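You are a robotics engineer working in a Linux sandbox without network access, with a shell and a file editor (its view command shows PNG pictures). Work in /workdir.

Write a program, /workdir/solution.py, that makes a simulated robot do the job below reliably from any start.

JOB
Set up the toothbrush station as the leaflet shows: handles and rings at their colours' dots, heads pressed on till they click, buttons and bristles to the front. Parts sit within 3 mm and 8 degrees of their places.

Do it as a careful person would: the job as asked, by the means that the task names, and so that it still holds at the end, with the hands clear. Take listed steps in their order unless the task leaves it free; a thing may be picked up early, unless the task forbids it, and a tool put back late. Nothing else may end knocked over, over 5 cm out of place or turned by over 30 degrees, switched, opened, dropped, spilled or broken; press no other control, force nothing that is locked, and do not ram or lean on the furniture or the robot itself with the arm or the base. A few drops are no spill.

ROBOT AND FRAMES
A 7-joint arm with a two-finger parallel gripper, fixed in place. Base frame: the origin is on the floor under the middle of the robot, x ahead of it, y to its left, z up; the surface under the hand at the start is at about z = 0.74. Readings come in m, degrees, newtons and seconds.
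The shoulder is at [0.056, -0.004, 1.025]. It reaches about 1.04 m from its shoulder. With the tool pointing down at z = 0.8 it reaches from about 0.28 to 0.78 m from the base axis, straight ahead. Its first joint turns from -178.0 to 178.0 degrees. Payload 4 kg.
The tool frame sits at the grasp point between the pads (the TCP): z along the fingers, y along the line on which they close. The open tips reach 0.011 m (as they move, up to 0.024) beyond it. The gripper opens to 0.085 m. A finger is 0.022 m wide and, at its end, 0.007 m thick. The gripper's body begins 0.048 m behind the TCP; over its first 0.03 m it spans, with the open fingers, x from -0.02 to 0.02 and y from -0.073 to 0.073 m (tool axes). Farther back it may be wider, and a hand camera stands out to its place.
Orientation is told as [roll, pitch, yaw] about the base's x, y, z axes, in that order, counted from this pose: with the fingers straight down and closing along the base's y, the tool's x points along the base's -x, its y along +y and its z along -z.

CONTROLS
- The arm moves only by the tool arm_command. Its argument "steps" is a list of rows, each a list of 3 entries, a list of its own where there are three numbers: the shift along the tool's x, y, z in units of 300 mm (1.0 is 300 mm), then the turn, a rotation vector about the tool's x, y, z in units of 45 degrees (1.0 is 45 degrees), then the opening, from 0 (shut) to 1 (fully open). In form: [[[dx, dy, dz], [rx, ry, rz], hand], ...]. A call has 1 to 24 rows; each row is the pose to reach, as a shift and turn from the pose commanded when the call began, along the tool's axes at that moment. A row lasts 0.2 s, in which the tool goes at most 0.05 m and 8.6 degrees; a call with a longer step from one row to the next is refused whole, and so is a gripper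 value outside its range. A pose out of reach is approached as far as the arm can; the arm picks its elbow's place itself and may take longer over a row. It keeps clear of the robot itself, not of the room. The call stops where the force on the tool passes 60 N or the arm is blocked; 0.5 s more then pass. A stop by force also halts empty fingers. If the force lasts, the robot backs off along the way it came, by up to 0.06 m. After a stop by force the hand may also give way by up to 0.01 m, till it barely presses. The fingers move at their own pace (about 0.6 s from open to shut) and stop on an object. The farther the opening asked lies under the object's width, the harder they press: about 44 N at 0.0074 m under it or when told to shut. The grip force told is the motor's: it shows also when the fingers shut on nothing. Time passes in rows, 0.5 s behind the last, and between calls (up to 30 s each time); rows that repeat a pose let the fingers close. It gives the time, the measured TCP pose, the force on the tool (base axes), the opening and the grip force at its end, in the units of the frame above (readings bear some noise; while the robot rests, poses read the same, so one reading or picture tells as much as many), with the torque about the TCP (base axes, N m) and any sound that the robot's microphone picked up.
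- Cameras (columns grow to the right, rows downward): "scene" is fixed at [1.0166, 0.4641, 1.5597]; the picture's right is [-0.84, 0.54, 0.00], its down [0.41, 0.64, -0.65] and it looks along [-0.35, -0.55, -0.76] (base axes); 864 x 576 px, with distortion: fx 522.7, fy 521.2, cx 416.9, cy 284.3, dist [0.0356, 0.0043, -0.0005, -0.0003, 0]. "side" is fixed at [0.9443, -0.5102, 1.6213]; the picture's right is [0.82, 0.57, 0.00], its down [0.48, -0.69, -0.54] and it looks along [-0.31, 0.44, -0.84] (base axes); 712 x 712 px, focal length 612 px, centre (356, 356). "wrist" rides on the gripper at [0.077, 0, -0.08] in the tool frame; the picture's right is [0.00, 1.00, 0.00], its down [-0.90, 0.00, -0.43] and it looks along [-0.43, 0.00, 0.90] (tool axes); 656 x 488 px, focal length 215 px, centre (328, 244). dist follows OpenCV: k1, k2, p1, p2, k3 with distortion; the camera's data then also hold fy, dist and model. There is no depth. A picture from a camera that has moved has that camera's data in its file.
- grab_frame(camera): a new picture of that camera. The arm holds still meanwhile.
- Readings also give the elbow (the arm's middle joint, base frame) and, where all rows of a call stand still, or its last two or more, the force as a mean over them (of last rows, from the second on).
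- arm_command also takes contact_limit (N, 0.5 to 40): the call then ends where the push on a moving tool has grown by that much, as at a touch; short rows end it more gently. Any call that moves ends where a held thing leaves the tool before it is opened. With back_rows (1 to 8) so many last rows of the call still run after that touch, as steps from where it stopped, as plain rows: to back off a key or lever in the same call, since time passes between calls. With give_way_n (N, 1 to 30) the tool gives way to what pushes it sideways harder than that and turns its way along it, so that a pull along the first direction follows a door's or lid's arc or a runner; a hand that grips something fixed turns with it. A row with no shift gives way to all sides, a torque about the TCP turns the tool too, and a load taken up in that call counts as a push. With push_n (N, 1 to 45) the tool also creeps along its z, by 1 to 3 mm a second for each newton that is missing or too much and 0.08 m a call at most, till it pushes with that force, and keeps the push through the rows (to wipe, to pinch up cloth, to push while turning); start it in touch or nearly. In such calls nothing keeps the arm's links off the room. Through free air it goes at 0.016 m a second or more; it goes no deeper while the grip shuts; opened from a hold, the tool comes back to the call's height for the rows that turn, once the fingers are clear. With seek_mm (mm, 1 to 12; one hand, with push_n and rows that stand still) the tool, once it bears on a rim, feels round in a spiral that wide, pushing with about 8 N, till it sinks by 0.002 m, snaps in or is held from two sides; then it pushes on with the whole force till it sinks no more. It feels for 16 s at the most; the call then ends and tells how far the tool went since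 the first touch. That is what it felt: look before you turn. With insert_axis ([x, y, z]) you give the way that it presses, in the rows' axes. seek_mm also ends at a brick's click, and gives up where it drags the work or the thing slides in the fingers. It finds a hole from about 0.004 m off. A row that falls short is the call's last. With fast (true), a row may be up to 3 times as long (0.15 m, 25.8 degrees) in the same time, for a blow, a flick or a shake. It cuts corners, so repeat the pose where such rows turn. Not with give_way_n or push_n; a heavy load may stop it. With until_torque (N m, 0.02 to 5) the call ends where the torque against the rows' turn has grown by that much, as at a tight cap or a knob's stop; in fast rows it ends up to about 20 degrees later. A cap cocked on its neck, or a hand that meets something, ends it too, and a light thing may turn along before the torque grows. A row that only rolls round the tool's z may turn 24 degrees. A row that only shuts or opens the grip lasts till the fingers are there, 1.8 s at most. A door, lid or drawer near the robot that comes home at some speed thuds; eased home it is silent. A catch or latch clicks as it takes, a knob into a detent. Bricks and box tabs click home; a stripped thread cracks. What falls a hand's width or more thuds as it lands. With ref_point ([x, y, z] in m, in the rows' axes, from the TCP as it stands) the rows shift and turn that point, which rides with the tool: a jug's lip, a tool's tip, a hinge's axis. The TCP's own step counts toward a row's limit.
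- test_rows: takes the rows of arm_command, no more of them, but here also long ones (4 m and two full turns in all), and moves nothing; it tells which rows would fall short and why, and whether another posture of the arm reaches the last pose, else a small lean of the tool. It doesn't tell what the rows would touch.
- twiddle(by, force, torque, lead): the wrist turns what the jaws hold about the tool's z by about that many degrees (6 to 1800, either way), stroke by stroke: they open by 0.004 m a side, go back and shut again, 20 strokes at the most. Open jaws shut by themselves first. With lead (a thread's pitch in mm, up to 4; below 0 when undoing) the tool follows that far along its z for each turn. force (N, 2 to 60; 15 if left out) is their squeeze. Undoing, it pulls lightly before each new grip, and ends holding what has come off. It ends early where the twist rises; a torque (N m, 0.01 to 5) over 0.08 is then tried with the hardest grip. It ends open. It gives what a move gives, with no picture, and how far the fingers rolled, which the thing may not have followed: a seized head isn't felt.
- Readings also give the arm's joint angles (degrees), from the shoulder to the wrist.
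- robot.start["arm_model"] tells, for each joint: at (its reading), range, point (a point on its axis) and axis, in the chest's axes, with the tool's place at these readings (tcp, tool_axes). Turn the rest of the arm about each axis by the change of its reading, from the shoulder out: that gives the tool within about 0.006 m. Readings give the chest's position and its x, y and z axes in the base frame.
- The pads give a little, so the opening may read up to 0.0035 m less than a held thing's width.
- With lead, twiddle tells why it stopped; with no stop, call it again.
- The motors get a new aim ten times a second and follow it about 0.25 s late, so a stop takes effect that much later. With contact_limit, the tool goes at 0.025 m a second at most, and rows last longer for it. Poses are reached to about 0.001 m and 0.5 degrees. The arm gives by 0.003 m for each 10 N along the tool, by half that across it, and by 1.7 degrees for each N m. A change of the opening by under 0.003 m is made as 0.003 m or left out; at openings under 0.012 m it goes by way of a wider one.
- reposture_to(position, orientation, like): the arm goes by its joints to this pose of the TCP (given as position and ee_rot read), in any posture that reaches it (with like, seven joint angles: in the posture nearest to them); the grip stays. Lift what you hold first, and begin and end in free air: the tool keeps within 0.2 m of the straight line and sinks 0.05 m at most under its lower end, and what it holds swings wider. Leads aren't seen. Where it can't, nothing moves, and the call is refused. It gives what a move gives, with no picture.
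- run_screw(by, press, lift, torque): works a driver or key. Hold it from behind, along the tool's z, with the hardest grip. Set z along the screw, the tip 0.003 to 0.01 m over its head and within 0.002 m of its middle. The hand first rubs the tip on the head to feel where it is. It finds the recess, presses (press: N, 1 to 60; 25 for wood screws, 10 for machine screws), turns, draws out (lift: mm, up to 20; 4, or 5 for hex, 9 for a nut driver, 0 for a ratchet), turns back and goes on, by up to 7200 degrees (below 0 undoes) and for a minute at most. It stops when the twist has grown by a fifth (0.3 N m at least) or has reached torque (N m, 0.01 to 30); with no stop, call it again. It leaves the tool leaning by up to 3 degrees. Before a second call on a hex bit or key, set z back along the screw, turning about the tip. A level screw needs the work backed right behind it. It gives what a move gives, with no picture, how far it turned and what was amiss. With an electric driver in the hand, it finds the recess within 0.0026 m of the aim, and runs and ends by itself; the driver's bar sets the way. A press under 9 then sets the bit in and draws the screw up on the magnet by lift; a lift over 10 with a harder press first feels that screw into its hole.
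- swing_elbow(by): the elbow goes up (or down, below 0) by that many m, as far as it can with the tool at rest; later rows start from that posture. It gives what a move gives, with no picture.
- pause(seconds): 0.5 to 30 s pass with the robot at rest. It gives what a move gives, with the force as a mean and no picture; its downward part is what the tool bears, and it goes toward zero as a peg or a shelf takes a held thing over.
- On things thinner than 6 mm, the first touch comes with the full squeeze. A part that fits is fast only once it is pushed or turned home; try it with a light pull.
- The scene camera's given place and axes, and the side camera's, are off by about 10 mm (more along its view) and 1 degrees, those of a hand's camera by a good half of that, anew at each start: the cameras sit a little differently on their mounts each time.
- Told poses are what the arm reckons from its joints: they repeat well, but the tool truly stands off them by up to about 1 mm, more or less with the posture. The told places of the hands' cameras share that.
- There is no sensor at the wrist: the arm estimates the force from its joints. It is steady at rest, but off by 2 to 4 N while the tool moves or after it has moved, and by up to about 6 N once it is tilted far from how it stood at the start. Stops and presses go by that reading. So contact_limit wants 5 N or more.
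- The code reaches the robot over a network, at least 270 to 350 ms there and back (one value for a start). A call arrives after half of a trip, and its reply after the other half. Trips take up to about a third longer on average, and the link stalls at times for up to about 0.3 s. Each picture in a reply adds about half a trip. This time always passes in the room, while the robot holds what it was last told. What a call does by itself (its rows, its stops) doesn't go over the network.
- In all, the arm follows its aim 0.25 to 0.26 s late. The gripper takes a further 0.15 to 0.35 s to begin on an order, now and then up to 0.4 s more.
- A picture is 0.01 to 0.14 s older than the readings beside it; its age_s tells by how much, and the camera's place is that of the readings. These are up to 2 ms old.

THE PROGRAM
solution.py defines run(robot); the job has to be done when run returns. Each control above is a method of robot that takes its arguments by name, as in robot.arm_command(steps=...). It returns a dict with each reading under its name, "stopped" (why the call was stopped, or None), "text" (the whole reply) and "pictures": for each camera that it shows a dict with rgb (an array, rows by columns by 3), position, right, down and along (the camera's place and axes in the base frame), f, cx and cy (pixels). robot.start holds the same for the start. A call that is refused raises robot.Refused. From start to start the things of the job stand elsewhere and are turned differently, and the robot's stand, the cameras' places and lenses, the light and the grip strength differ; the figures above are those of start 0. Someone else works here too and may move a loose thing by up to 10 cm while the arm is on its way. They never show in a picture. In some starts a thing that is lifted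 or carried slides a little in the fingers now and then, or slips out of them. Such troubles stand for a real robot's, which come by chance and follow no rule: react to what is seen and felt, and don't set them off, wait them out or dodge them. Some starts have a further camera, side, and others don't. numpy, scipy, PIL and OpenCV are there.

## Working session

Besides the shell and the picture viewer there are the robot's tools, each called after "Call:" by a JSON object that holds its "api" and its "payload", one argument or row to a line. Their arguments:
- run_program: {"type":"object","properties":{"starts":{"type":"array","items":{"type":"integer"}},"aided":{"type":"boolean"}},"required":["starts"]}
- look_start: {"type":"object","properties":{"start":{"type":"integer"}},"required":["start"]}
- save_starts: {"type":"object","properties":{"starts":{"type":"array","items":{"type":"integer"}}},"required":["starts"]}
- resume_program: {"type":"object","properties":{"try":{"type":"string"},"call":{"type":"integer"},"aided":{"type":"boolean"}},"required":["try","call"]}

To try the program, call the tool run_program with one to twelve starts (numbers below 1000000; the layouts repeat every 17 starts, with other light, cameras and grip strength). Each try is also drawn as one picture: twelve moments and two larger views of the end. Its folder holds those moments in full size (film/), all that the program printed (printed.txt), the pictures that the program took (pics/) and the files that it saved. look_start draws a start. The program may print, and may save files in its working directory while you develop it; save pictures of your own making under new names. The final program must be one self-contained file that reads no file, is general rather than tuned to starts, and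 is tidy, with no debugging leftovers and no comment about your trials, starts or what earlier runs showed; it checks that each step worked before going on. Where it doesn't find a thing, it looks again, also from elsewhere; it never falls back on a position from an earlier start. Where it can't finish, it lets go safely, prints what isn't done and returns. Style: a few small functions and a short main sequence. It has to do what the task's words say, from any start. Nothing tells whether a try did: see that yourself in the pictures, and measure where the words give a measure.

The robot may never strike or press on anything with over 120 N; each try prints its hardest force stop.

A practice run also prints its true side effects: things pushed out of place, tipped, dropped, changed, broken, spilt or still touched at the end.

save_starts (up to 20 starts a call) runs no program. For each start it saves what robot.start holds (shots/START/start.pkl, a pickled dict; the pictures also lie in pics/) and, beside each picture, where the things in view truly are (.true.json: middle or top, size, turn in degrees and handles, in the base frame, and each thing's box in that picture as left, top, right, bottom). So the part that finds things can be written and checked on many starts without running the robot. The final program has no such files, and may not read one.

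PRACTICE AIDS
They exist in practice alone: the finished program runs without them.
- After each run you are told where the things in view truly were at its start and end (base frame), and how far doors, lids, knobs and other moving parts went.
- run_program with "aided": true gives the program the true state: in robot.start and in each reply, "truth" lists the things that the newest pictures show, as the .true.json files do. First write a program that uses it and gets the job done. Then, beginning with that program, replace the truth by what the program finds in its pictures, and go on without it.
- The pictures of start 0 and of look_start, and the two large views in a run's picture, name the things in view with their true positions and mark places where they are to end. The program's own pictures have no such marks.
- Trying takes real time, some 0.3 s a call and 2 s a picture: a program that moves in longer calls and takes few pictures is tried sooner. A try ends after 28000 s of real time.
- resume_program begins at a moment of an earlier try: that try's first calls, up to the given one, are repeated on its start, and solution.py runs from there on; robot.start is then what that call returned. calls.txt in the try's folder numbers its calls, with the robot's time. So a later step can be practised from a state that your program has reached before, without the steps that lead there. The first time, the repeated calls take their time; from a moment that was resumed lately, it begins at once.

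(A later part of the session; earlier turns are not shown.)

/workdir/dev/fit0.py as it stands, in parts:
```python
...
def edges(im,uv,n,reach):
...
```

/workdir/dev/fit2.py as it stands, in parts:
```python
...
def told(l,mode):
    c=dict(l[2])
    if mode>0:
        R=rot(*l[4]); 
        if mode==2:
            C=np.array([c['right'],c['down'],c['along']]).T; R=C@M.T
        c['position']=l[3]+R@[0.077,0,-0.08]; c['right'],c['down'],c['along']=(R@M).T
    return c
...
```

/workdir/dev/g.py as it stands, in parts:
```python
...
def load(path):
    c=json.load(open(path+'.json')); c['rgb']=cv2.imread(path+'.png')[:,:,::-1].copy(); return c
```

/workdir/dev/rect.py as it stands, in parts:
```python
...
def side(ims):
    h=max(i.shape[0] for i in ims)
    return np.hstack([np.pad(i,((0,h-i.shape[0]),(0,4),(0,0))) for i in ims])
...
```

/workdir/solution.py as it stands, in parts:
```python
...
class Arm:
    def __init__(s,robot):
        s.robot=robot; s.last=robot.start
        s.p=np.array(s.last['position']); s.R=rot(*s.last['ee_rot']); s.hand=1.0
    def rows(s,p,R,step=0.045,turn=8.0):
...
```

```bash
mkdir -p /workdir/src; cd /workdir; df -h . | tail -1
cat > src/a_geometry.py <<'EOF'
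"""Sets up the toothbrush station: cups, handles, rings, heads, then timer and tube.

Lengths are in mm and angles in degrees. A pose is [x, y, z, roll, pitch, yaw] in the base frame.
A part's frame stands on the middle of its foot, with z up and x to its front. The hand's frame
sits at the TCP, with z back along the fingers and x toward the wrist camera.
"""
from dataclasses import dataclass
from functools import lru_cache

import cv2
import numpy as np
from scipy.ndimage import gaussian_filter1d
from scipy.spatial.transform import Rotation


class Trouble(Exception):
    """A step that did not work."""


# ---------------------------------------------------------------- geometry

def matrix(pose):
    result = np.eye(4)
    result[:3, :3] = Rotation.from_euler("xyz", pose[3:], degrees=True).as_matrix()
    result[:3, 3] = pose[:3]
    return result


def pose_of(transform, near_yaw=0.0):
    angles = Rotation.from_matrix(transform[:3, :3]).as_euler("xyz", degrees=True)
    angles[2] = near_yaw + wrap(angles[2] - near_yaw)
    return np.r_[transform[:3, 3], angles]


def to_world(pose, points):
    transform = matrix(pose)
    return np.asarray(points, float) @ transform[:3, :3].T + transform[:3, 3]


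def to_local(pose, points):
    transform = matrix(pose)
    return (np.asarray(points, float) - transform[:3, 3]) @ transform[:3, :3]


def wrap(angle, period=360):
    return (angle + period / 2) % period - period / 2


def upright(point, yaw=0.0):
    return np.r_[point, 0.0, 0.0, yaw]


def raised(pose, height):
    return pose + [0, 0, height, 0, 0, 0]


def apart(a, b):
    return float(np.hypot(a[0] - b[0], a[1] - b[1]))


def unit(vectors):
    return vectors / (np.linalg.norm(vectors, axis=-1, keepdims=True) + 1e-9)


def ramp(values, low, high):
    return np.clip((values - low) / (high - low), 0, 1)


def circle(centre, radius, count=32, plane=(0, 1)):
    """Points and tangents of a circle, as rows of six."""
    angles = np.linspace(0, 2 * np.pi, count, endpoint=False)
    rows = np.zeros((count, 6))
    rows[:, plane] = radius * np.c_[np.cos(angles), np.sin(angles)]
    rows[:, np.add(plane, 3)] = np.c_[-np.sin(angles), np.cos(angles)]
    rows[:, :3] += centre
    return rows


def line(start, end, count=12):
    """Points and tangents of a straight edge, as rows of six."""
    points = np.linspace(start, end, count + 2)[1:-1]
    return np.c_[points, np.tile(unit(np.subtract(end, start)), (count, 1))]


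EOF
cat > src/c_hand.py <<'EOF'
# ---------------------------------------------------------------- the hand and the arm

FULL_OPENING = 85.0
TOOL_TO_HAND = np.diag([1.0, -1.0, -1.0])
CAMERA_PLACE = np.array([77.0, 0.0, 80.0])
CAMERA_AXES = Rotation.from_euler("y", 25.5, degrees=True).as_matrix() @ [[0, -1, 0], [-1, 0, 0], [0, 0, -1]]
UPPER_ARM, FOREARM, HAND_LENGTH = 421.0, 314.0, 309.5
WRIST_REACH, WRIST_BEND = 712.0, (12.0, 108.0)
SHOULDER = np.array([60.0, 0.0, 1025.0])


def finger_pivot(opening):
    """Where a finger hinges on its inner link: (y, z) in the hand's frame."""
    out = opening / 2 + 7.5
    return np.array([out, 77.1 - np.sqrt(57.5 ** 2 - (out - 13.2) ** 2)])


def tip_height(opening):
    return finger_pivot(opening)[1] - 44.2


@lru_cache(None)
def hand_balls(opening):
    """The hand as balls (x, y, z, radius) in its own frame."""
    pivot = finger_pivot(opening)
    crank = np.arcsin(37 / 57.5) - np.arcsin((pivot[0] - 13.2) / 57.5) - 0.13
    knuckle = np.array([30.6 + 31.8 * np.cos(crank), 83.1 - 31.8 * np.sin(crank)])
    bars = [(pivot - [3.8, 41], pivot - [3.8, 10], 3.8, 12), (pivot + [3, -29], pivot + [3, 0], 4, 12),
            (pivot + [3, -10], pivot + [18, 6.5], 6, 14), (pivot + [18, 6.5], knuckle, 6, 14),
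            (pivot, (13.2, 77.1), 6, 20)]
    balls = [(x, side * y, z, radius) for start, end, radius, half in bars for side in (1, -1)
             for y, z in np.linspace(start, end, 6) for x in np.linspace(radius - half, half - radius, 3)]
    balls += [(0, y, 80, 21) for y in (-25, 0, 25)] + [(0, 0, z, 40) for z in (108, 135)]
    balls += [(0, 0, z, 47) for z in range(175, 320, 35)] + [(58, y, 152, 21) for y in (-30, 0, 30)]
    balls += [(-42, y, z, 12) for y in (-7, 7) for z in (84, 98, 112)] + [(84, 0, 93, 20), (58, 0, 112, 12)]
    return np.array(balls)


def wrist_of(pose):
    return to_world(pose, [0, 0, HAND_LENGTH]) - SHOULDER


def outward(point):
    return np.degrees(np.arctan2(point[1] - SHOULDER[1], point[0] - SHOULDER[0]))


def reachable(pose):
    """Whether the arm gets there with its elbow up and room left in its joints."""
    wrist = wrist_of(pose)
    span = np.linalg.norm(wrist)
    if span > WRIST_REACH + 0.1 or abs(pose[5] - outward(pose)) > 140:
        return False
    along = (span ** 2 + UPPER_ARM ** 2 - FOREARM ** 2) / (2 * span)
    up = unit(np.array([0, 0, 1]) - wrist * wrist[2] / span ** 2)
    elbow = wrist / span * along + up * np.sqrt(max(UPPER_ARM ** 2 - along ** 2, 0))
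    bend = np.degrees(np.arccos(np.clip(unit(elbow - wrist) @ matrix(pose)[:3, 2], -1, 1)))
    return WRIST_BEND[0] < bend < WRIST_BEND[1]


def drawn_in(pose):
    """The pose, moved level toward the shoulder as far as the arm's length demands."""
    wrist = wrist_of(pose)
    excess = max(np.hypot(*wrist[:2]) - np.sqrt(WRIST_REACH ** 2 - wrist[2] ** 2), 0)
    return pose - np.r_[unit(wrist[:2]) * excess, 0, 0, 0, 0]


def between(start, end, step=45.0, turn=7.5):
    """Evenly spaced poses after start, up to end."""
    change = end - start
    count = max(np.linalg.norm(change[:3]) / step, np.abs(change[3:]).sum() / turn, 1)
    return list(np.linspace(start, end, int(np.ceil(count)) + 1)[1:])


class Arm:
    """Moves the hand through poses, and keeps the last readings."""

    def __init__(self, robot):
        self.robot, self.opening = robot, robot.start["grip_width"] * 1000
        near_yaw = outward(np.multiply(robot.start["position"], 1000)) + robot.start["joint angles"][6]
        self.aim = upright([0, 0, 0], near_yaw)
        self.read(robot.start)
        self.aim = self.pose

    def read(self, reply):
        roll, pitch, yaw = reply["ee_rot"]
        yaw = self.aim[5] + wrap(yaw - 180 - self.aim[5])
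        self.pose = np.r_[np.multiply(reply["position"], 1000), -roll, -pitch, yaw]
        self.width, self.reply = reply["grip_width"] * 1000, reply

    def follow(self, poses, **options):
        """Runs the poses as rows; returns why the arm stopped short, or None."""
        for first in range(0, len(poses), 22):
            part, rows = poses[first:first + 22], []
            for pose in part:
                step = np.linalg.inv(matrix(self.aim)) @ matrix(pose)
                turn = Rotation.from_matrix(step[:3, :3]).as_rotvec(degrees=True)
                rows.append([(TOOL_TO_HAND @ step[:3, 3] / 300).tolist(), (TOOL_TO_HAND @ turn / 45).tolist(),
                             float(np.clip(self.opening / FULL_OPENING, 0, 1))])
            reply = self.robot.arm_command(steps=rows, **options)
            self.aim = part[-1]
            self.read(reply)
            error = np.abs(self.pose - self.aim)
            if reply["stopped"] or "push_n" in options or error[:3].max() > 3 or error[3:].max() > 1.5:
                self.aim = self.pose
                return reply["stopped"]
        return None

    def move(self, pose, step=45.0, **options):
        return self.follow(between(self.aim, pose, step) + [pose] * 2, **options)

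    def grip(self, opening):
        self.opening = min(opening, FULL_OPENING)
        self.follow([self.aim])

    def unfold(self, pose):
        """Goes by the joints to the pose, into the posture with the elbow up."""
        self.aim = pose
        self.read(self.robot.reposture_to(position=(pose[:3] / 1000).tolist(),
                                          orientation=[0.0, 0.0, float(wrap(pose[5] + 180))],
                                          like=[float(outward(pose)), 25, 0, 65, 0, 90, 0]))
        self.aim = self.pose


EOF
cat > src/d_view.py <<'EOF'
# ---------------------------------------------------------------- pictures

class View:
    """A white-balanced picture with its camera's pose. Give hand and opening for the wrist camera."""

    def __init__(self, picture, hand=None, opening=None, mount=np.zeros(6)):
        self.image = balanced(picture["rgb"])
        self.focal = np.array([picture["f"], picture.get("fy", picture["f"])])
        self.centre = np.array([picture["cx"], picture["cy"]])
        self.lens = np.r_[picture.get("dist", []), np.zeros(5)][:5]
        self.told = np.eye(4)
        self.told[:3, :3] = Rotation.from_matrix(np.c_[picture["right"], picture["down"], picture["along"]]).as_matrix()
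        self.told[:3, 3] = np.multiply(picture["position"], 1000)
        self.hand, self.opening, self.maps = None, opening, {}
        if hand is not None:
            self.told[:3, :3] = self.told[:3, :3] @ CAMERA_AXES.T
            self.told[:3, 3] = hand[:3]
            self.hand = pose_of(self.told, hand[5])
        self.set_mount(mount)

    def set_mount(self, mount):
        """Mount is how far the wrist camera truly sits from its nominal place on the hand."""
        self.camera = self.told.copy()
        if self.hand is not None:
            self.camera = self.told @ matrix(mount + np.r_[CAMERA_PLACE, 0, 0, 0])
            self.camera[:3, :3] = self.camera[:3, :3] @ CAMERA_AXES
        self.eye, self.mount = self.camera[:3, 3], mount

    def project(self, points):
        local = (points - self.eye) @ self.camera[:3, :3]
        flat = local[..., :2] / np.maximum(local[..., 2:], 1.0)
        if self.lens.any():
            k1, k2, p1, p2, k3 = self.lens
            r2, cross = np.minimum((flat ** 2).sum(-1, keepdims=True), 4), flat[..., :1] * flat[..., 1:]
            flat = (flat * (1 + r2 * (k1 + r2 * (k2 + r2 * k3))) + 2 * cross * [p1, p2]
                    + (r2 + 2 * flat ** 2) * [p2, p1])
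        return flat * self.focal + self.centre

    def map(self, name):
        """How well each pixel fits a colour or a feature, from 0 to 1."""
        if name not in self.maps:
            self.maps[name] = (self.open_pixels() if name == "open" else colour_map(self.image, name)).astype("f4")
        return self.maps[name]

    def open_pixels(self):
        """The pixels that the hand does not cover."""
        rows, columns = self.image.shape[:2]
        if self.hand is None:
            return np.ones((rows, columns))
        pixels = np.stack(np.meshgrid(np.arange(1.5, columns, 4), np.arange(1.5, rows, 4)), -1)
        rays = unit(np.dstack([(pixels - self.centre) / self.focal, np.ones(pixels.shape[:2])]))
        balls = hand_balls(round(self.opening))
        balls = balls[(balls[:, 2] < 120) & (balls[:, 0] < 50)]
        centres = (to_world(self.hand, balls[:, :3]) - self.eye) @ self.camera[:3, :3]
        along = rays.astype("f4") @ centres.T.astype("f4")
        hit = (along > 0) & ((centres ** 2).sum(1) - along ** 2 < (balls[:, 3] + 1) ** 2)
        return cv2.resize(1 - hit.any(-1).astype("f4"), (columns, rows))

    def sample(self, name, points):
        return pick_pixels(self.map(name), self.project(points))


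def pick_pixels(image, pixels, how=cv2.INTER_LINEAR):
    grid = np.clip(pixels, -50, 5000).astype("f4").reshape(-1, pixels.shape[-2], 2)
    return cv2.remap(image, grid, None, how).reshape(pixels.shape[:-1] + image.shape[2:])


def balanced(rgb):
    """The picture scaled so that its light grey surfaces come out neutral and equally bright."""
    image = cv2.GaussianBlur(np.asarray(rgb, "f4") / 255, (0, 0), 0.6)
    pixels = image[::4, ::4].reshape(-1, 3)
    high = pixels.max(1)
    grey = pixels[(high > 0.6 * np.percentile(high, 95)) & (high - pixels.min(1) < 0.24 * high)]
    return image * (0.7 / np.median(grey, 0)).astype("f4") if len(grey) > 50 else image


HUES = {"teal": (173, 18, 0.20), "pink": (343, 22, 0.13), "blue": (226, 16, 0.18), "yellow": (51, 12, 0.33),
        "orange": (24, 12, 0.56), "green": (132, 22, 0.20), "bristles": (212, 14, 0.17)}


def colour_map(image, name):
    hue, saturation, value = cv2.split(cv2.cvtColor(image, cv2.COLOR_RGB2HSV))
    if name in HUES:
        middle, spread, least = HUES[name]
        return (ramp(np.abs(wrap(hue - middle)), spread + 3, spread - 3)
                * ramp(saturation, least - 0.04, least + 0.04) * ramp(value, 0.12, 0.2))
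    pale = ramp(saturation, 0.26, 0.16) * ramp(value, 0.2, 0.3)
    light = np.log(image.min(2) + 0.03)
    if name == "bump":
        return ramp(cv2.morphologyEx(light, cv2.MORPH_TOPHAT, np.ones((15, 15))), 0.08, 0.25)
    if name == "ridge":
        return pale * ramp(cv2.morphologyEx(light, cv2.MORPH_TOPHAT, np.ones((13, 13))), 0.08, 0.25)
    return pale


def edge_offsets(view, pixels, normals, reach):
    """How far along each normal the clearest nearby edge lies, and whether there is one."""
    steps = np.arange(-reach - 2, reach + 2.01, 0.25)
    strip = pick_pixels(view.image, pixels[:, None] + normals[:, None] * steps[:, None], cv2.INTER_CUBIC)
    slope = np.linalg.norm(gaussian_filter1d(strip, 2.5, axis=1, order=1), axis=2)[:, 6:-6]
    before, middle, after, steps = slope[:, :-2], slope[:, 1:-1], slope[:, 2:], steps[7:-7]
    merit = np.sqrt(middle) * ((middle >= before) & (middle > after)) * np.exp(-0.5 * (steps / reach) ** 2)
    best = np.arange(len(pixels)), merit.argmax(1)
    shift = 0.125 * (after - before)[best] / ((2 * middle - before - after)[best] + 1e-9)
    clear = (merit[best] > 0) & (middle[best] > 0.004)
    return np.where(clear, steps[best[1]] + shift, 0), clear


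def fit_edges(views, values, free, outline, project, reaches):
    """Adjusts the free values until the outline lies on the pictures' edges.

    outline(values, view) gives points and tangents; project(values, view, points) gives their pixels.
    Returns the values and the share of the visible outline that found its edge.
    """
    values, share = np.array(values, float), 0.0
    for reach in reaches:
        slopes, gaps, shown = [], [], 0
        for view in views:
            rows = outline(values, view)
            pixels = project(values, view, rows[:, :3])
            tangents = unit(project(values, view, rows[:, :3] + 0.05 * rows[:, 3:]) - pixels)
            normals = tangents[:, ::-1] * [1, -1]
            offsets, clear = edge_offsets(view, pixels, normals, reach)
            visible = pick_pixels(view.map("open"), pixels) > 0.9
            moved = [project(values + 0.01 * np.eye(len(values))[k], view, rows[:, :3]) for k in free]
            slopes.append((((np.array(moved) - pixels) * normals).sum(-1).T / 0.01)[clear & visible])
            gaps.append(offsets[clear & visible])
            shown += visible.sum()
        slopes, gaps, step = np.vstack(slopes), np.concatenate(gaps), np.zeros(len(free))
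        if len(gaps) < 12:
            return values, 0.0
        for scale in np.geomspace(reach, max(reach / 5, 0.3), 8):
            weighted = slopes.T / (1 + ((gaps - slopes @ step) / scale) ** 2) ** 2
            step = np.linalg.solve(weighted @ slopes + 0.05 * np.eye(len(free)), weighted @ gaps)
        values[list(free)] += step
        share = (np.abs(gaps - slopes @ step) < 0.8).sum() / shown
    return values, share


def level_grid(frame, ahead, across, spacing):
    """A level grid of points over the given x and y ranges of a frame."""
    x, y = np.meshgrid(np.arange(*ahead, spacing), np.arange(*across, spacing), indexing="ij")
    return to_world(frame, np.dstack([x, y, 0 * x]))


def annulus_mean(image, inner, outer, spacing):
    steps = np.arange(-(outer // spacing), outer // spacing + 1) * spacing
    radius = np.hypot(*np.meshgrid(steps, steps))
    kernel = ((radius >= inner) & (radius <= outer)).astype("f4")
    return cv2.filter2D(image, -1, kernel / kernel.sum())


def sweep(views, grid, marks):
    """Scores each grid point as the foot of a thing with these marks, over all the views.

    A mark is (map, height, inner radius, outer radius, wanted): a level annulus that shows that map or not.
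    """
    spacing, score = np.linalg.norm(grid[0, 1] - grid[0, 0]), 1.0
    for name, height, inner, outer, wanted in marks:
        fits, seen = 0.0, 0.0
        for view in views:
            pixels = view.project(grid + [0, 0, height])
            visible = pick_pixels(view.map("open"), pixels)
            fits, seen = fits + visible * pick_pixels(view.map(name), pixels), seen + visible
        share = annulus_mean(fits, inner, outer, spacing) / np.maximum(annulus_mean(seen, inner, outer, spacing), 0.6)
        score = score * (share if wanted else 1 - share)
    return score


def peaks(grid, score, least, gap):
    """The best-scoring grid points, at least gap apart, as (score, point)."""
    found, tops = [], (score >= cv2.dilate(score, np.ones((5, 5)))) & (score > least)
    for value, point in sorted(zip(score[tops], grid[tops]), key=lambda top: -top[0]):
        if all(apart(point, other) > gap for _, other in found):
            found.append((value, point))
    return found


EOF
cat > src/e_base.py <<'EOF'
# ---------------------------------------------------------------- finding the base

def base_outline(values=None, view=None):
    holes = [circle((0, y, 0), 19) for y in SLOTS] + [circle((DOT_AHEAD, y, 0), 7, 20) for y in SLOTS]
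    return np.vstack(holes + [circle((x, y, 0), radius) for x, y, radius in FRONT_HOLES.values()])


def find_base(view, height):
    """The base's pose, from four differently coloured dots in a row with dark holes behind them, or None."""
    grid = level_grid(upright([0, 0, height]), (-100, 1000), (-900, 900), 2.5)
    dots = [(colour, point) for colour in COLOURS for _, point in
            peaks(grid, sweep([view], grid, [(colour, 0, 0, 4.5, True), (colour, 0, 12, 18, False)]), 0.5, 15)[:8]]
    best, best_score = None, 0.45
    for first, start in dots:
        for last, end in dots:
            if first != last and 0.85 < apart(start, end) / np.ptp(SLOTS) < 1.15:
                yaw = np.degrees(np.arctan2(start[0] - end[0], end[1] - start[1]))
                pose = upright(to_world(upright((start + end) / 2, yaw), [-DOT_AHEAD, 0, 0]), yaw)
                score = base_likeness(view, pose, apart(start, end) / np.ptp(SLOTS))
                if score > best_score:
                    best, best_score = pose, score
    return best


def base_likeness(view, pose, scale):
    def brightness(x):
        spots = np.vstack([circle((x, y * scale, 0), 12)[:, :3] for y in SLOTS])
        return np.median(pick_pixels(view.image, view.project(to_world(pose, spots))))

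    dots = dot_scores([view], pose, scale)
    grey = view.sample("pale", to_world(pose, line((DOT_AHEAD + 13, -100, 0), (DOT_AHEAD + 13, 100, 0))[:, :3])).mean()
    holes = ramp(brightness(0) / brightness(2 * DOT_AHEAD + 10), 1.0, 0.8)
    return min(dots.max(0).min(), dots.max(1).min()) * grey * holes


def dot_scores(views, pose, scale=1.0):
    """How well each slot's dot (rows) fits each colour (columns)."""
    spots = to_world(pose, [circle((DOT_AHEAD, y * scale, 0), 2.5, 8)[:, :3] for y in SLOTS])
    return np.mean([[view.sample(colour, spots).mean(1) for colour in COLOURS] for view in views], 0).T


def calibrate(views, base):
    """The wrist camera's true mount and the base's pose, from views of the base."""
    def project(values, view, points):
        view.set_mount(values[:6])
        return view.project(to_world(values[6:], points))

    values, share = fit_edges(views, np.r_[np.zeros(6), base], (0, 1, 2, 3, 4, 5, 6, 7, 8, 11), base_outline,
                              project, (12, 12, 8, 5, 3, 2, 1.5, 1.5))
    for view in views:
        view.set_mount(values[:6])
    return values[:6], values[6:], share


EOF
cat > src/b_parts.py <<'EOF'
# ---------------------------------------------------------------- the station and its parts

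COLOURS = ("teal", "pink", "blue", "yellow")
TABLE_HEIGHT, BASE_HEIGHT, TRAY_HEIGHT, HOLE_DEPTH = 740.0, 28.0, 8.0, 22.0
# In the base's frame: on its top, in the middle of the row of holes, with x to the front.
SLOTS, DOT_AHEAD = (-84.0, -28.0, 28.0, 84.0), 31.0
FRONT_HOLES = {"timer": (61.0, 56.0, 13.0), "tube": (61.0, -56.0, 14.0)}


EOF
cat > dev/lib.py <<'EOF'
import glob,sys,os,pickle,json
exec(compile(''.join(open(f).read() for f in sorted(glob.glob('/workdir/src/[a-y]_*.py'))),'SRC','exec'))
def truth(s):
    seen={}
    for f in glob.glob(f'/workdir/shots/{s%17}/pics/*.true.json'):
        for t in json.load(open(f))['things']: seen[(t['name'],tuple(t['centre']))]=t
    return list(seen.values())
def calls(run):
    log=pickle.load(open(f'{run}/log.pkl','rb'))
    pics={c:sorted(glob.glob(f'{run}/pics/*_{c}.png')) for c in ('scene','side','wrist')}
    n={c:0 for c in pics}
    for name,kw,rep in log:
        for c,p in (rep.get('pictures') or {}).items():
            if n[c]<len(pics[c]): p['file']=pics[c][n[c]]
            n[c]+=1
    return log
def rgb(p):
    p=dict(p); p['rgb']=cv2.imread(p['file'])[:,:,::-1].copy(); return p
def wrist_views(run,mount=np.zeros(6),only=None):
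    out=[];last=None
    for name,kw,rep in calls(run):
        if 'position' in rep: last=rep
        if name=='grab_frame' and 'wrist' in rep['pictures']:
            if only is not None and len(out) not in only: out.append(None); continue
            r,p,y=last['ee_rot']; hand=np.r_[np.multiply(last['position'],1000),-r,-p,wrap(y-180)]
            out.append(View(rgb(rep['pictures']['wrist']),hand,last['grip_width']*1000,mount))
    return out
EOF
cat > dev/hook.py <<'EOF'


# ---- dev logging proxy
import pickle as _pickle, traceback as _tb
_run = run
class _Proxy:
    def __init__(s, robot):
        s._r = robot; s.start = robot.start; s.Refused = robot.Refused; s.log = []; s._keep('start', {}, robot.start)
    def _keep(s, name, kw, rep):
        rep = dict(rep)
        if rep.get('pictures'): rep['pictures'] = {c: {k: v for k, v in p.items() if k != 'rgb'} for c, p in rep['pictures'].items()}
        s.log.append((name, kw, rep))
    def __getattr__(s, name):
        def call(**kw):
            rep = getattr(s._r, name)(**kw); s._keep(name, kw, rep); return rep
        return call
def run(robot):
    p = _Proxy(robot)
    try: _run(p)
    finally: _pickle.dump(p.log, open('log.pkl', 'wb'))
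EOF
cat > dev/build.sh <<'EOF'
#!/bin/bash
# usage: build.sh final | build.sh [main file]
cd /workdir
if [ "$1" = final ]; then cat src/[a-z]_*.py > solution.py
elif [ -n "$1" ]; then cat src/[a-y]_*.py $1 dev/hook.py > solution.py
else cat src/[a-z]_*.py dev/hook.py > solution.py; fi
python3 -m py_compile solution.py && wc -l solution.py
EOF
chmod +x dev/build.sh; cd dev; cat > t_base.py <<'EOF'
from lib import *
import time
for s in range(17):
    st=pickle.load(open(f'../shots/{s}/start.pkl','rb')); o=[]
    for c in ('scene','side'):
        t=time.time(); b=find_base(View(st['pictures'][c]),768); o.append(None if b is None else b[[0,1,5]].round(1))
    print(s,*o,round(time.time()-t,2))
EOF
python3 t_base.py
```

```text
/dev/vda        252G  1.6G   80G   2% /
0 [605.3  -9.5  -0.9] [592.8 -22.   -0.8] 0.27
1 [536.5 -47.5   0. ] [545.3 -30.8  -0.9] 0.25
2 [599.  -17.5   0. ] [590.3 -27.   -0.8] 0.29
3 [541.5  19.1   1.7] [582.8  24.5   0.8] 0.3
4 [542.8  54.5   0.9] [542.8  64.2  -0.9] 0.27
5 [537.8 -79.2   0.9] [546.5 -81.2   0. ] 0.29
6 [597.8 -77.   -0.8] [586.5 -75.    0. ] 0.29
7 [601.5   0.    0. ] [604.  -43.8   0. ] 0.25
8 [604.  -43.4   1.7] [599.  -42.5   0. ] 0.27
9 [556.5 108.8   0. ] [526.5 138.8   0. ] 0.28
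10 [594.  -25.3  -1.7] [587.8 -19.5  -0.8] 0.26
11 [554.  -92.5   0. ] [536.5 -76.2   0. ] 0.3
12 [ 465.6 -375.6  -45. ] [ 465.8 -376.6  -45.6] 0.26
13 [522.8 -83.3  -0.9] [544.  -86.2   0. ] 0.27
14 [604.1  15.6  -3.4] [589.   12.5   0. ] 0.31
15 [594.  -96.2   0. ] [587.8 -81.7   0.9] 0.28
16 [629.   32.8   1.8] [592.8  18.   -0.8] 0.26
```

```bash
cd /workdir && ls -la . src dev runs
```

```text
.:
total 44
drwxr-xr-x  9 agent agent 4096 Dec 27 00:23 .
drwxr-xr-x 22 root  root  4096 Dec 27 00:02 ..
drwxr-xr-x  2 agent agent 4096 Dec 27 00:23 dev
drwxr-xr-x  2 agent agent 4096 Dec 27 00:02 pics
drwxr-xr-x  5 agent agent 4096 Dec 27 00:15 runs
drwxr-xr-x 19 agent agent 4096 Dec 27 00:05 shots
-rw-r--r--  1 agent agent 3047 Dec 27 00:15 solution.py
drwxr-xr-x  2 agent agent 4096 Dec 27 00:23 src
drwxr-xr-x  3 agent agent 4096 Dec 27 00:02 start0
drwxr-xr-x  2 agent agent 4096 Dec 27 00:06 v

dev:
total 76
drwxr-xr-x 2 agent agent 4096 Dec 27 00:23 .
drwxr-xr-x 9 agent agent 4096 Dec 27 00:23 ..
-rw-r--r-- 1 agent agent 1286 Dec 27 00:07 arm0.py
-rwxr-xr-x 1 agent agent  310 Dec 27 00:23 build.sh
-rw-r--r-- 1 agent agent 1265 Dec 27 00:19 col0.py
-rw-r--r-- 1 agent agent 1743 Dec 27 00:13 fit0.py
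-rw-r--r-- 1 agent agent 1678 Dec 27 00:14 fit1.py
-rw-r--r-- 1 agent agent 2197 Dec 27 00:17 fit2.py
-rw-r--r-- 1 agent agent 1115 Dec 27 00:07 g.py
-rw-r--r-- 1 agent agent 1425 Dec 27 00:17 hand0.py
-rw-r--r-- 1 agent agent  735 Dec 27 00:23 hook.py
-rw-r--r-- 1 agent agent 1291 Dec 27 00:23 lib.py
-rw-r--r-- 1 agent agent  432 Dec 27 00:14 m1.npy
-rw-r--r-- 1 agent agent  208 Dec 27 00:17 m14_0.npy
-rw-r--r-- 1 agent agent  208 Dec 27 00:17 m14_1.npy
-rw-r--r-- 1 agent agent  208 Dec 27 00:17 m14_2.npy
-rw-r--r-- 1 agent agent 1285 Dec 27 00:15 rect.py
-rw-r--r-- 1 agent agent  301 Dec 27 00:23 t_base.py
-rw-r--r-- 1 agent agent 1815 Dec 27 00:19 top.py

runs:
total 20
drwxr-xr-x 5 agent agent 4096 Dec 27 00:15 .
drwxr-xr-x 9 agent agent 4096 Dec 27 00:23 ..
drwxr-xr-x 4 agent agent 4096 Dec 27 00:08 002_start0
drwxr-xr-x 4 agent agent 4096 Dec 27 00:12 003_start1
drwxr-xr-x 4 agent agent 4096 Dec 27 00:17 004_start14

src:
total 40
drwxr-xr-x 2 agent agent 4096 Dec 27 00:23 .
drwxr-xr-x 9 agent agent 4096 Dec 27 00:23 ..
-rw-r--r-- 1 agent agent 2461 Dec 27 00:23 a_geometry.py
-rw-r--r-- 1 agent agent  433 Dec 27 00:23 b_parts.py
-rw-r--r-- 1 agent agent 5501 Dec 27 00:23 c_hand.py
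-rw-r--r-- 1 agent agent 9053 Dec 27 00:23 d_view.py
-rw-r--r-- 1 agent agent 2659 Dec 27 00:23 e_base.py
```

```bash
cd /workdir && cat src/a_geometry.py src/b_parts.py src/c_hand.py
```

```text
"""Sets up the toothbrush station: cups, handles, rings, heads, then timer and tube.

Lengths are in mm and angles in degrees. A pose is [x, y, z, roll, pitch, yaw] in the base frame.
A part's frame stands on the middle of its foot, with z up and x to its front. The hand's frame
sits at the TCP, with z back along the fingers and x toward the wrist camera.
"""
from dataclasses import dataclass
from functools import lru_cache

import cv2
import numpy as np
from scipy.ndimage import gaussian_filter1d
from scipy.spatial.transform import Rotation


class Trouble(Exception):
    """A step that did not work."""


# ---------------------------------------------------------------- geometry

def matrix(pose):
    result = np.eye(4)
    result[:3, :3] = Rotation.from_euler("xyz", pose[3:], degrees=True).as_matrix()
    result[:3, 3] = pose[:3]
    return result


def pose_of(transform, near_yaw=0.0):
    angles = Rotation.from_matrix(transform[:3, :3]).as_euler("xyz", degrees=True)
    angles[2] = near_yaw + wrap(angles[2] - near_yaw)
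    return np.r_[transform[:3, 3], angles]


def to_world(pose, points):
    transform = matrix(pose)
    return np.asarray(points, float) @ transform[:3, :3].T + transform[:3, 3]


def to_local(pose, points):
    transform = matrix(pose)
    return (np.asarray(points, float) - transform[:3, 3]) @ transform[:3, :3]


def wrap(angle, period=360):
    return (angle + period / 2) % period - period / 2


def upright(point, yaw=0.0):
    return np.r_[point, 0.0, 0.0, yaw]


def raised(pose, height):
    return pose + [0, 0, height, 0, 0, 0]


def apart(a, b):
    return float(np.hypot(a[0] - b[0], a[1] - b[1]))


def unit(vectors):
    return vectors / (np.linalg.norm(vectors, axis=-1, keepdims=True) + 1e-9)


def ramp(values, low, high):
    return np.clip((values - low) / (high - low), 0, 1)


def circle(centre, radius, count=32, plane=(0, 1)):
    """Points and tangents of a circle, as rows of six."""
    angles = np.linspace(0, 2 * np.pi, count, endpoint=False)
    rows = np.zeros((count, 6))
    rows[:, plane] = radius * np.c_[np.cos(angles), np.sin(angles)]
    rows[:, np.add(plane, 3)] = np.c_[-np.sin(angles), np.cos(angles)]
    rows[:, :3] += centre
    return rows


def line(start, end, count=12):
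    """Points and tangents of a straight edge, as rows of six."""
    points = np.linspace(start, end, count + 2)[1:-1]
    return np.c_[points, np.tile(unit(np.subtract(end, start)), (count, 1))]


# ---------------------------------------------------------------- the station and its parts

COLOURS = ("teal", "pink", "blue", "yellow")
TABLE_HEIGHT, BASE_HEIGHT, TRAY_HEIGHT, HOLE_DEPTH = 740.0, 28.0, 8.0, 22.0
# In the base's frame: on its top, in the middle of the row of holes, with x to the front.
SLOTS, DOT_AHEAD = (-84.0, -28.0, 28.0, 84.0), 31.0
FRONT_HOLES = {"timer": (61.0, 56.0, 13.0), "tube": (61.0, -56.0, 14.0)}


# ---------------------------------------------------------------- the hand and the arm

FULL_OPENING = 85.0
TOOL_TO_HAND = np.diag([1.0, -1.0, -1.0])
CAMERA_PLACE = np.array([77.0, 0.0, 80.0])
CAMERA_AXES = Rotation.from_euler("y", 25.5, degrees=True).as_matrix() @ [[0, -1, 0], [-1, 0, 0], [0, 0, -1]]
UPPER_ARM, FOREARM, HAND_LENGTH = 421.0, 314.0, 309.5
WRIST_REACH, WRIST_BEND = 712.0, (12.0, 108.0)
SHOULDER = np.array([60.0, 0.0, 1025.0])


def finger_pivot(opening):
    """Where a finger hinges on its inner link: (y, z) in the hand's frame."""
    out = opening / 2 + 7.5
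    return np.array([out, 77.1 - np.sqrt(57.5 ** 2 - (out - 13.2) ** 2)])


def tip_height(opening):
    return finger_pivot(opening)[1] - 44.2


@lru_cache(None)
def hand_balls(opening):
    """The hand as balls (x, y, z, radius) in its own frame."""
    pivot = finger_pivot(opening)
    crank = np.arcsin(37 / 57.5) - np.arcsin((pivot[0] - 13.2) / 57.5) - 0.13
    knuckle = np.array([30.6 + 31.8 * np.cos(crank), 83.1 - 31.8 * np.sin(crank)])
    bars = [(pivot - [3.8, 41], pivot - [3.8, 10], 3.8, 12), (pivot + [3, -29], pivot + [3, 0], 4, 12),
            (pivot + [3, -10], pivot + [18, 6.5], 6, 14), (pivot + [18, 6.5], knuckle, 6, 14),
            (pivot, (13.2, 77.1), 6, 20)]
    balls = [(x, side * y, z, radius) for start, end, radius, half in bars for side in (1, -1)
             for y, z in np.linspace(start, end, 6) for x in np.linspace(radius - half, half - radius, 3)]
    balls += [(0, y, 80, 21) for y in (-25, 0, 25)] + [(0, 0, z, 40) for z in (108, 135)]
    balls += [(0, 0, z, 47) for z in range(175, 320, 35)] + [(58, y, 152, 21) for y in (-30, 0, 30)]
    balls += [(-42, y, z, 12) for y in (-7, 7) for z in (84, 98, 112)] + [(84, 0, 93, 20), (58, 0, 112, 12)]
    return np.array(balls)


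def wrist_of(pose):
    return to_world(pose, [0, 0, HAND_LENGTH]) - SHOULDER


def outward(point):
    return np.degrees(np.arctan2(point[1] - SHOULDER[1], point[0] - SHOULDER[0]))


def reachable(pose):
    """Whether the arm gets there with its elbow up and room left in its joints."""
    wrist = wrist_of(pose)
    span = np.linalg.norm(wrist)
    if span > WRIST_REACH + 0.1 or abs(pose[5] - outward(pose)) > 140:
        return False
    along = (span ** 2 + UPPER_ARM ** 2 - FOREARM ** 2) / (2 * span)
    up = unit(np.array([0, 0, 1]) - wrist * wrist[2] / span ** 2)
    elbow = wrist / span * along + up * np.sqrt(max(UPPER_ARM ** 2 - along ** 2, 0))
    bend = np.degrees(np.arccos(np.clip(unit(elbow - wrist) @ matrix(pose)[:3, 2], -1, 1)))
    return WRIST_BEND[0] < bend < WRIST_BEND[1]


def drawn_in(pose):
    """The pose, moved level toward the shoulder as far as the arm's length demands."""
    wrist = wrist_of(pose)
    excess = max(np.hypot(*wrist[:2]) - np.sqrt(WRIST_REACH ** 2 - wrist[2] ** 2), 0)
    return pose - np.r_[unit(wrist[:2]) * excess, 0, 0, 0, 0]


def between(start, end, step=45.0, turn=7.5):
    """Evenly spaced poses after start, up to end."""
    change = end - start
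    count = max(np.linalg.norm(change[:3]) / step, np.abs(change[3:]).sum() / turn, 1)
    return list(np.linspace(start, end, int(np.ceil(count)) + 1)[1:])


class Arm:
    """Moves the hand through poses, and keeps the last readings."""

    def __init__(self, robot):
        self.robot, self.opening = robot, robot.start["grip_width"] * 1000
        near_yaw = outward(np.multiply(robot.start["position"], 1000)) + robot.start["joint angles"][6]
        self.aim = upright([0, 0, 0], near_yaw)
        self.read(robot.start)
        self.aim = self.pose

    def read(self, reply):
        roll, pitch, yaw = reply["ee_rot"]
        yaw = self.aim[5] + wrap(yaw - 180 - self.aim[5])
        self.pose = np.r_[np.multiply(reply["position"], 1000), -roll, -pitch, yaw]
        self.width, self.reply = reply["grip_width"] * 1000, reply

    def follow(self, poses, **options):
        """Runs the poses as rows; returns why the arm stopped short, or None."""
        for first in range(0, len(poses), 22):
            part, rows = poses[first:first + 22], []
            for pose in part:
                step = np.linalg.inv(matrix(self.aim)) @ matrix(pose)
                turn = Rotation.from_matrix(step[:3, :3]).as_rotvec(degrees=True)
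                rows.append([(TOOL_TO_HAND @ step[:3, 3] / 300).tolist(), (TOOL_TO_HAND @ turn / 45).tolist(),
                             float(np.clip(self.opening / FULL_OPENING, 0, 1))])
            reply = self.robot.arm_command(steps=rows, **options)
            self.aim = part[-1]
            self.read(reply)
            error = np.abs(self.pose - self.aim)
            if reply["stopped"] or "push_n" in options or error[:3].max() > 3 or error[3:].max() > 1.5:
                self.aim = self.pose
                return reply["stopped"]
        return None

    def move(self, pose, step=45.0, **options):
        return self.follow(between(self.aim, pose, step) + [pose] * 2, **options)

    def grip(self, opening):
        self.opening = min(opening, FULL_OPENING)
        self.follow([self.aim])

    def unfold(self, pose):
        """Goes by the joints to the pose, into the posture with the elbow up."""
        self.aim = pose
        self.read(self.robot.reposture_to(position=(pose[:3] / 1000).tolist(),
                                          orientation=[0.0, 0.0, float(wrap(pose[5] + 180))],
                                          like=[float(outward(pose)), 25, 0, 65, 0, 90, 0]))
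        self.aim = self.pose
```

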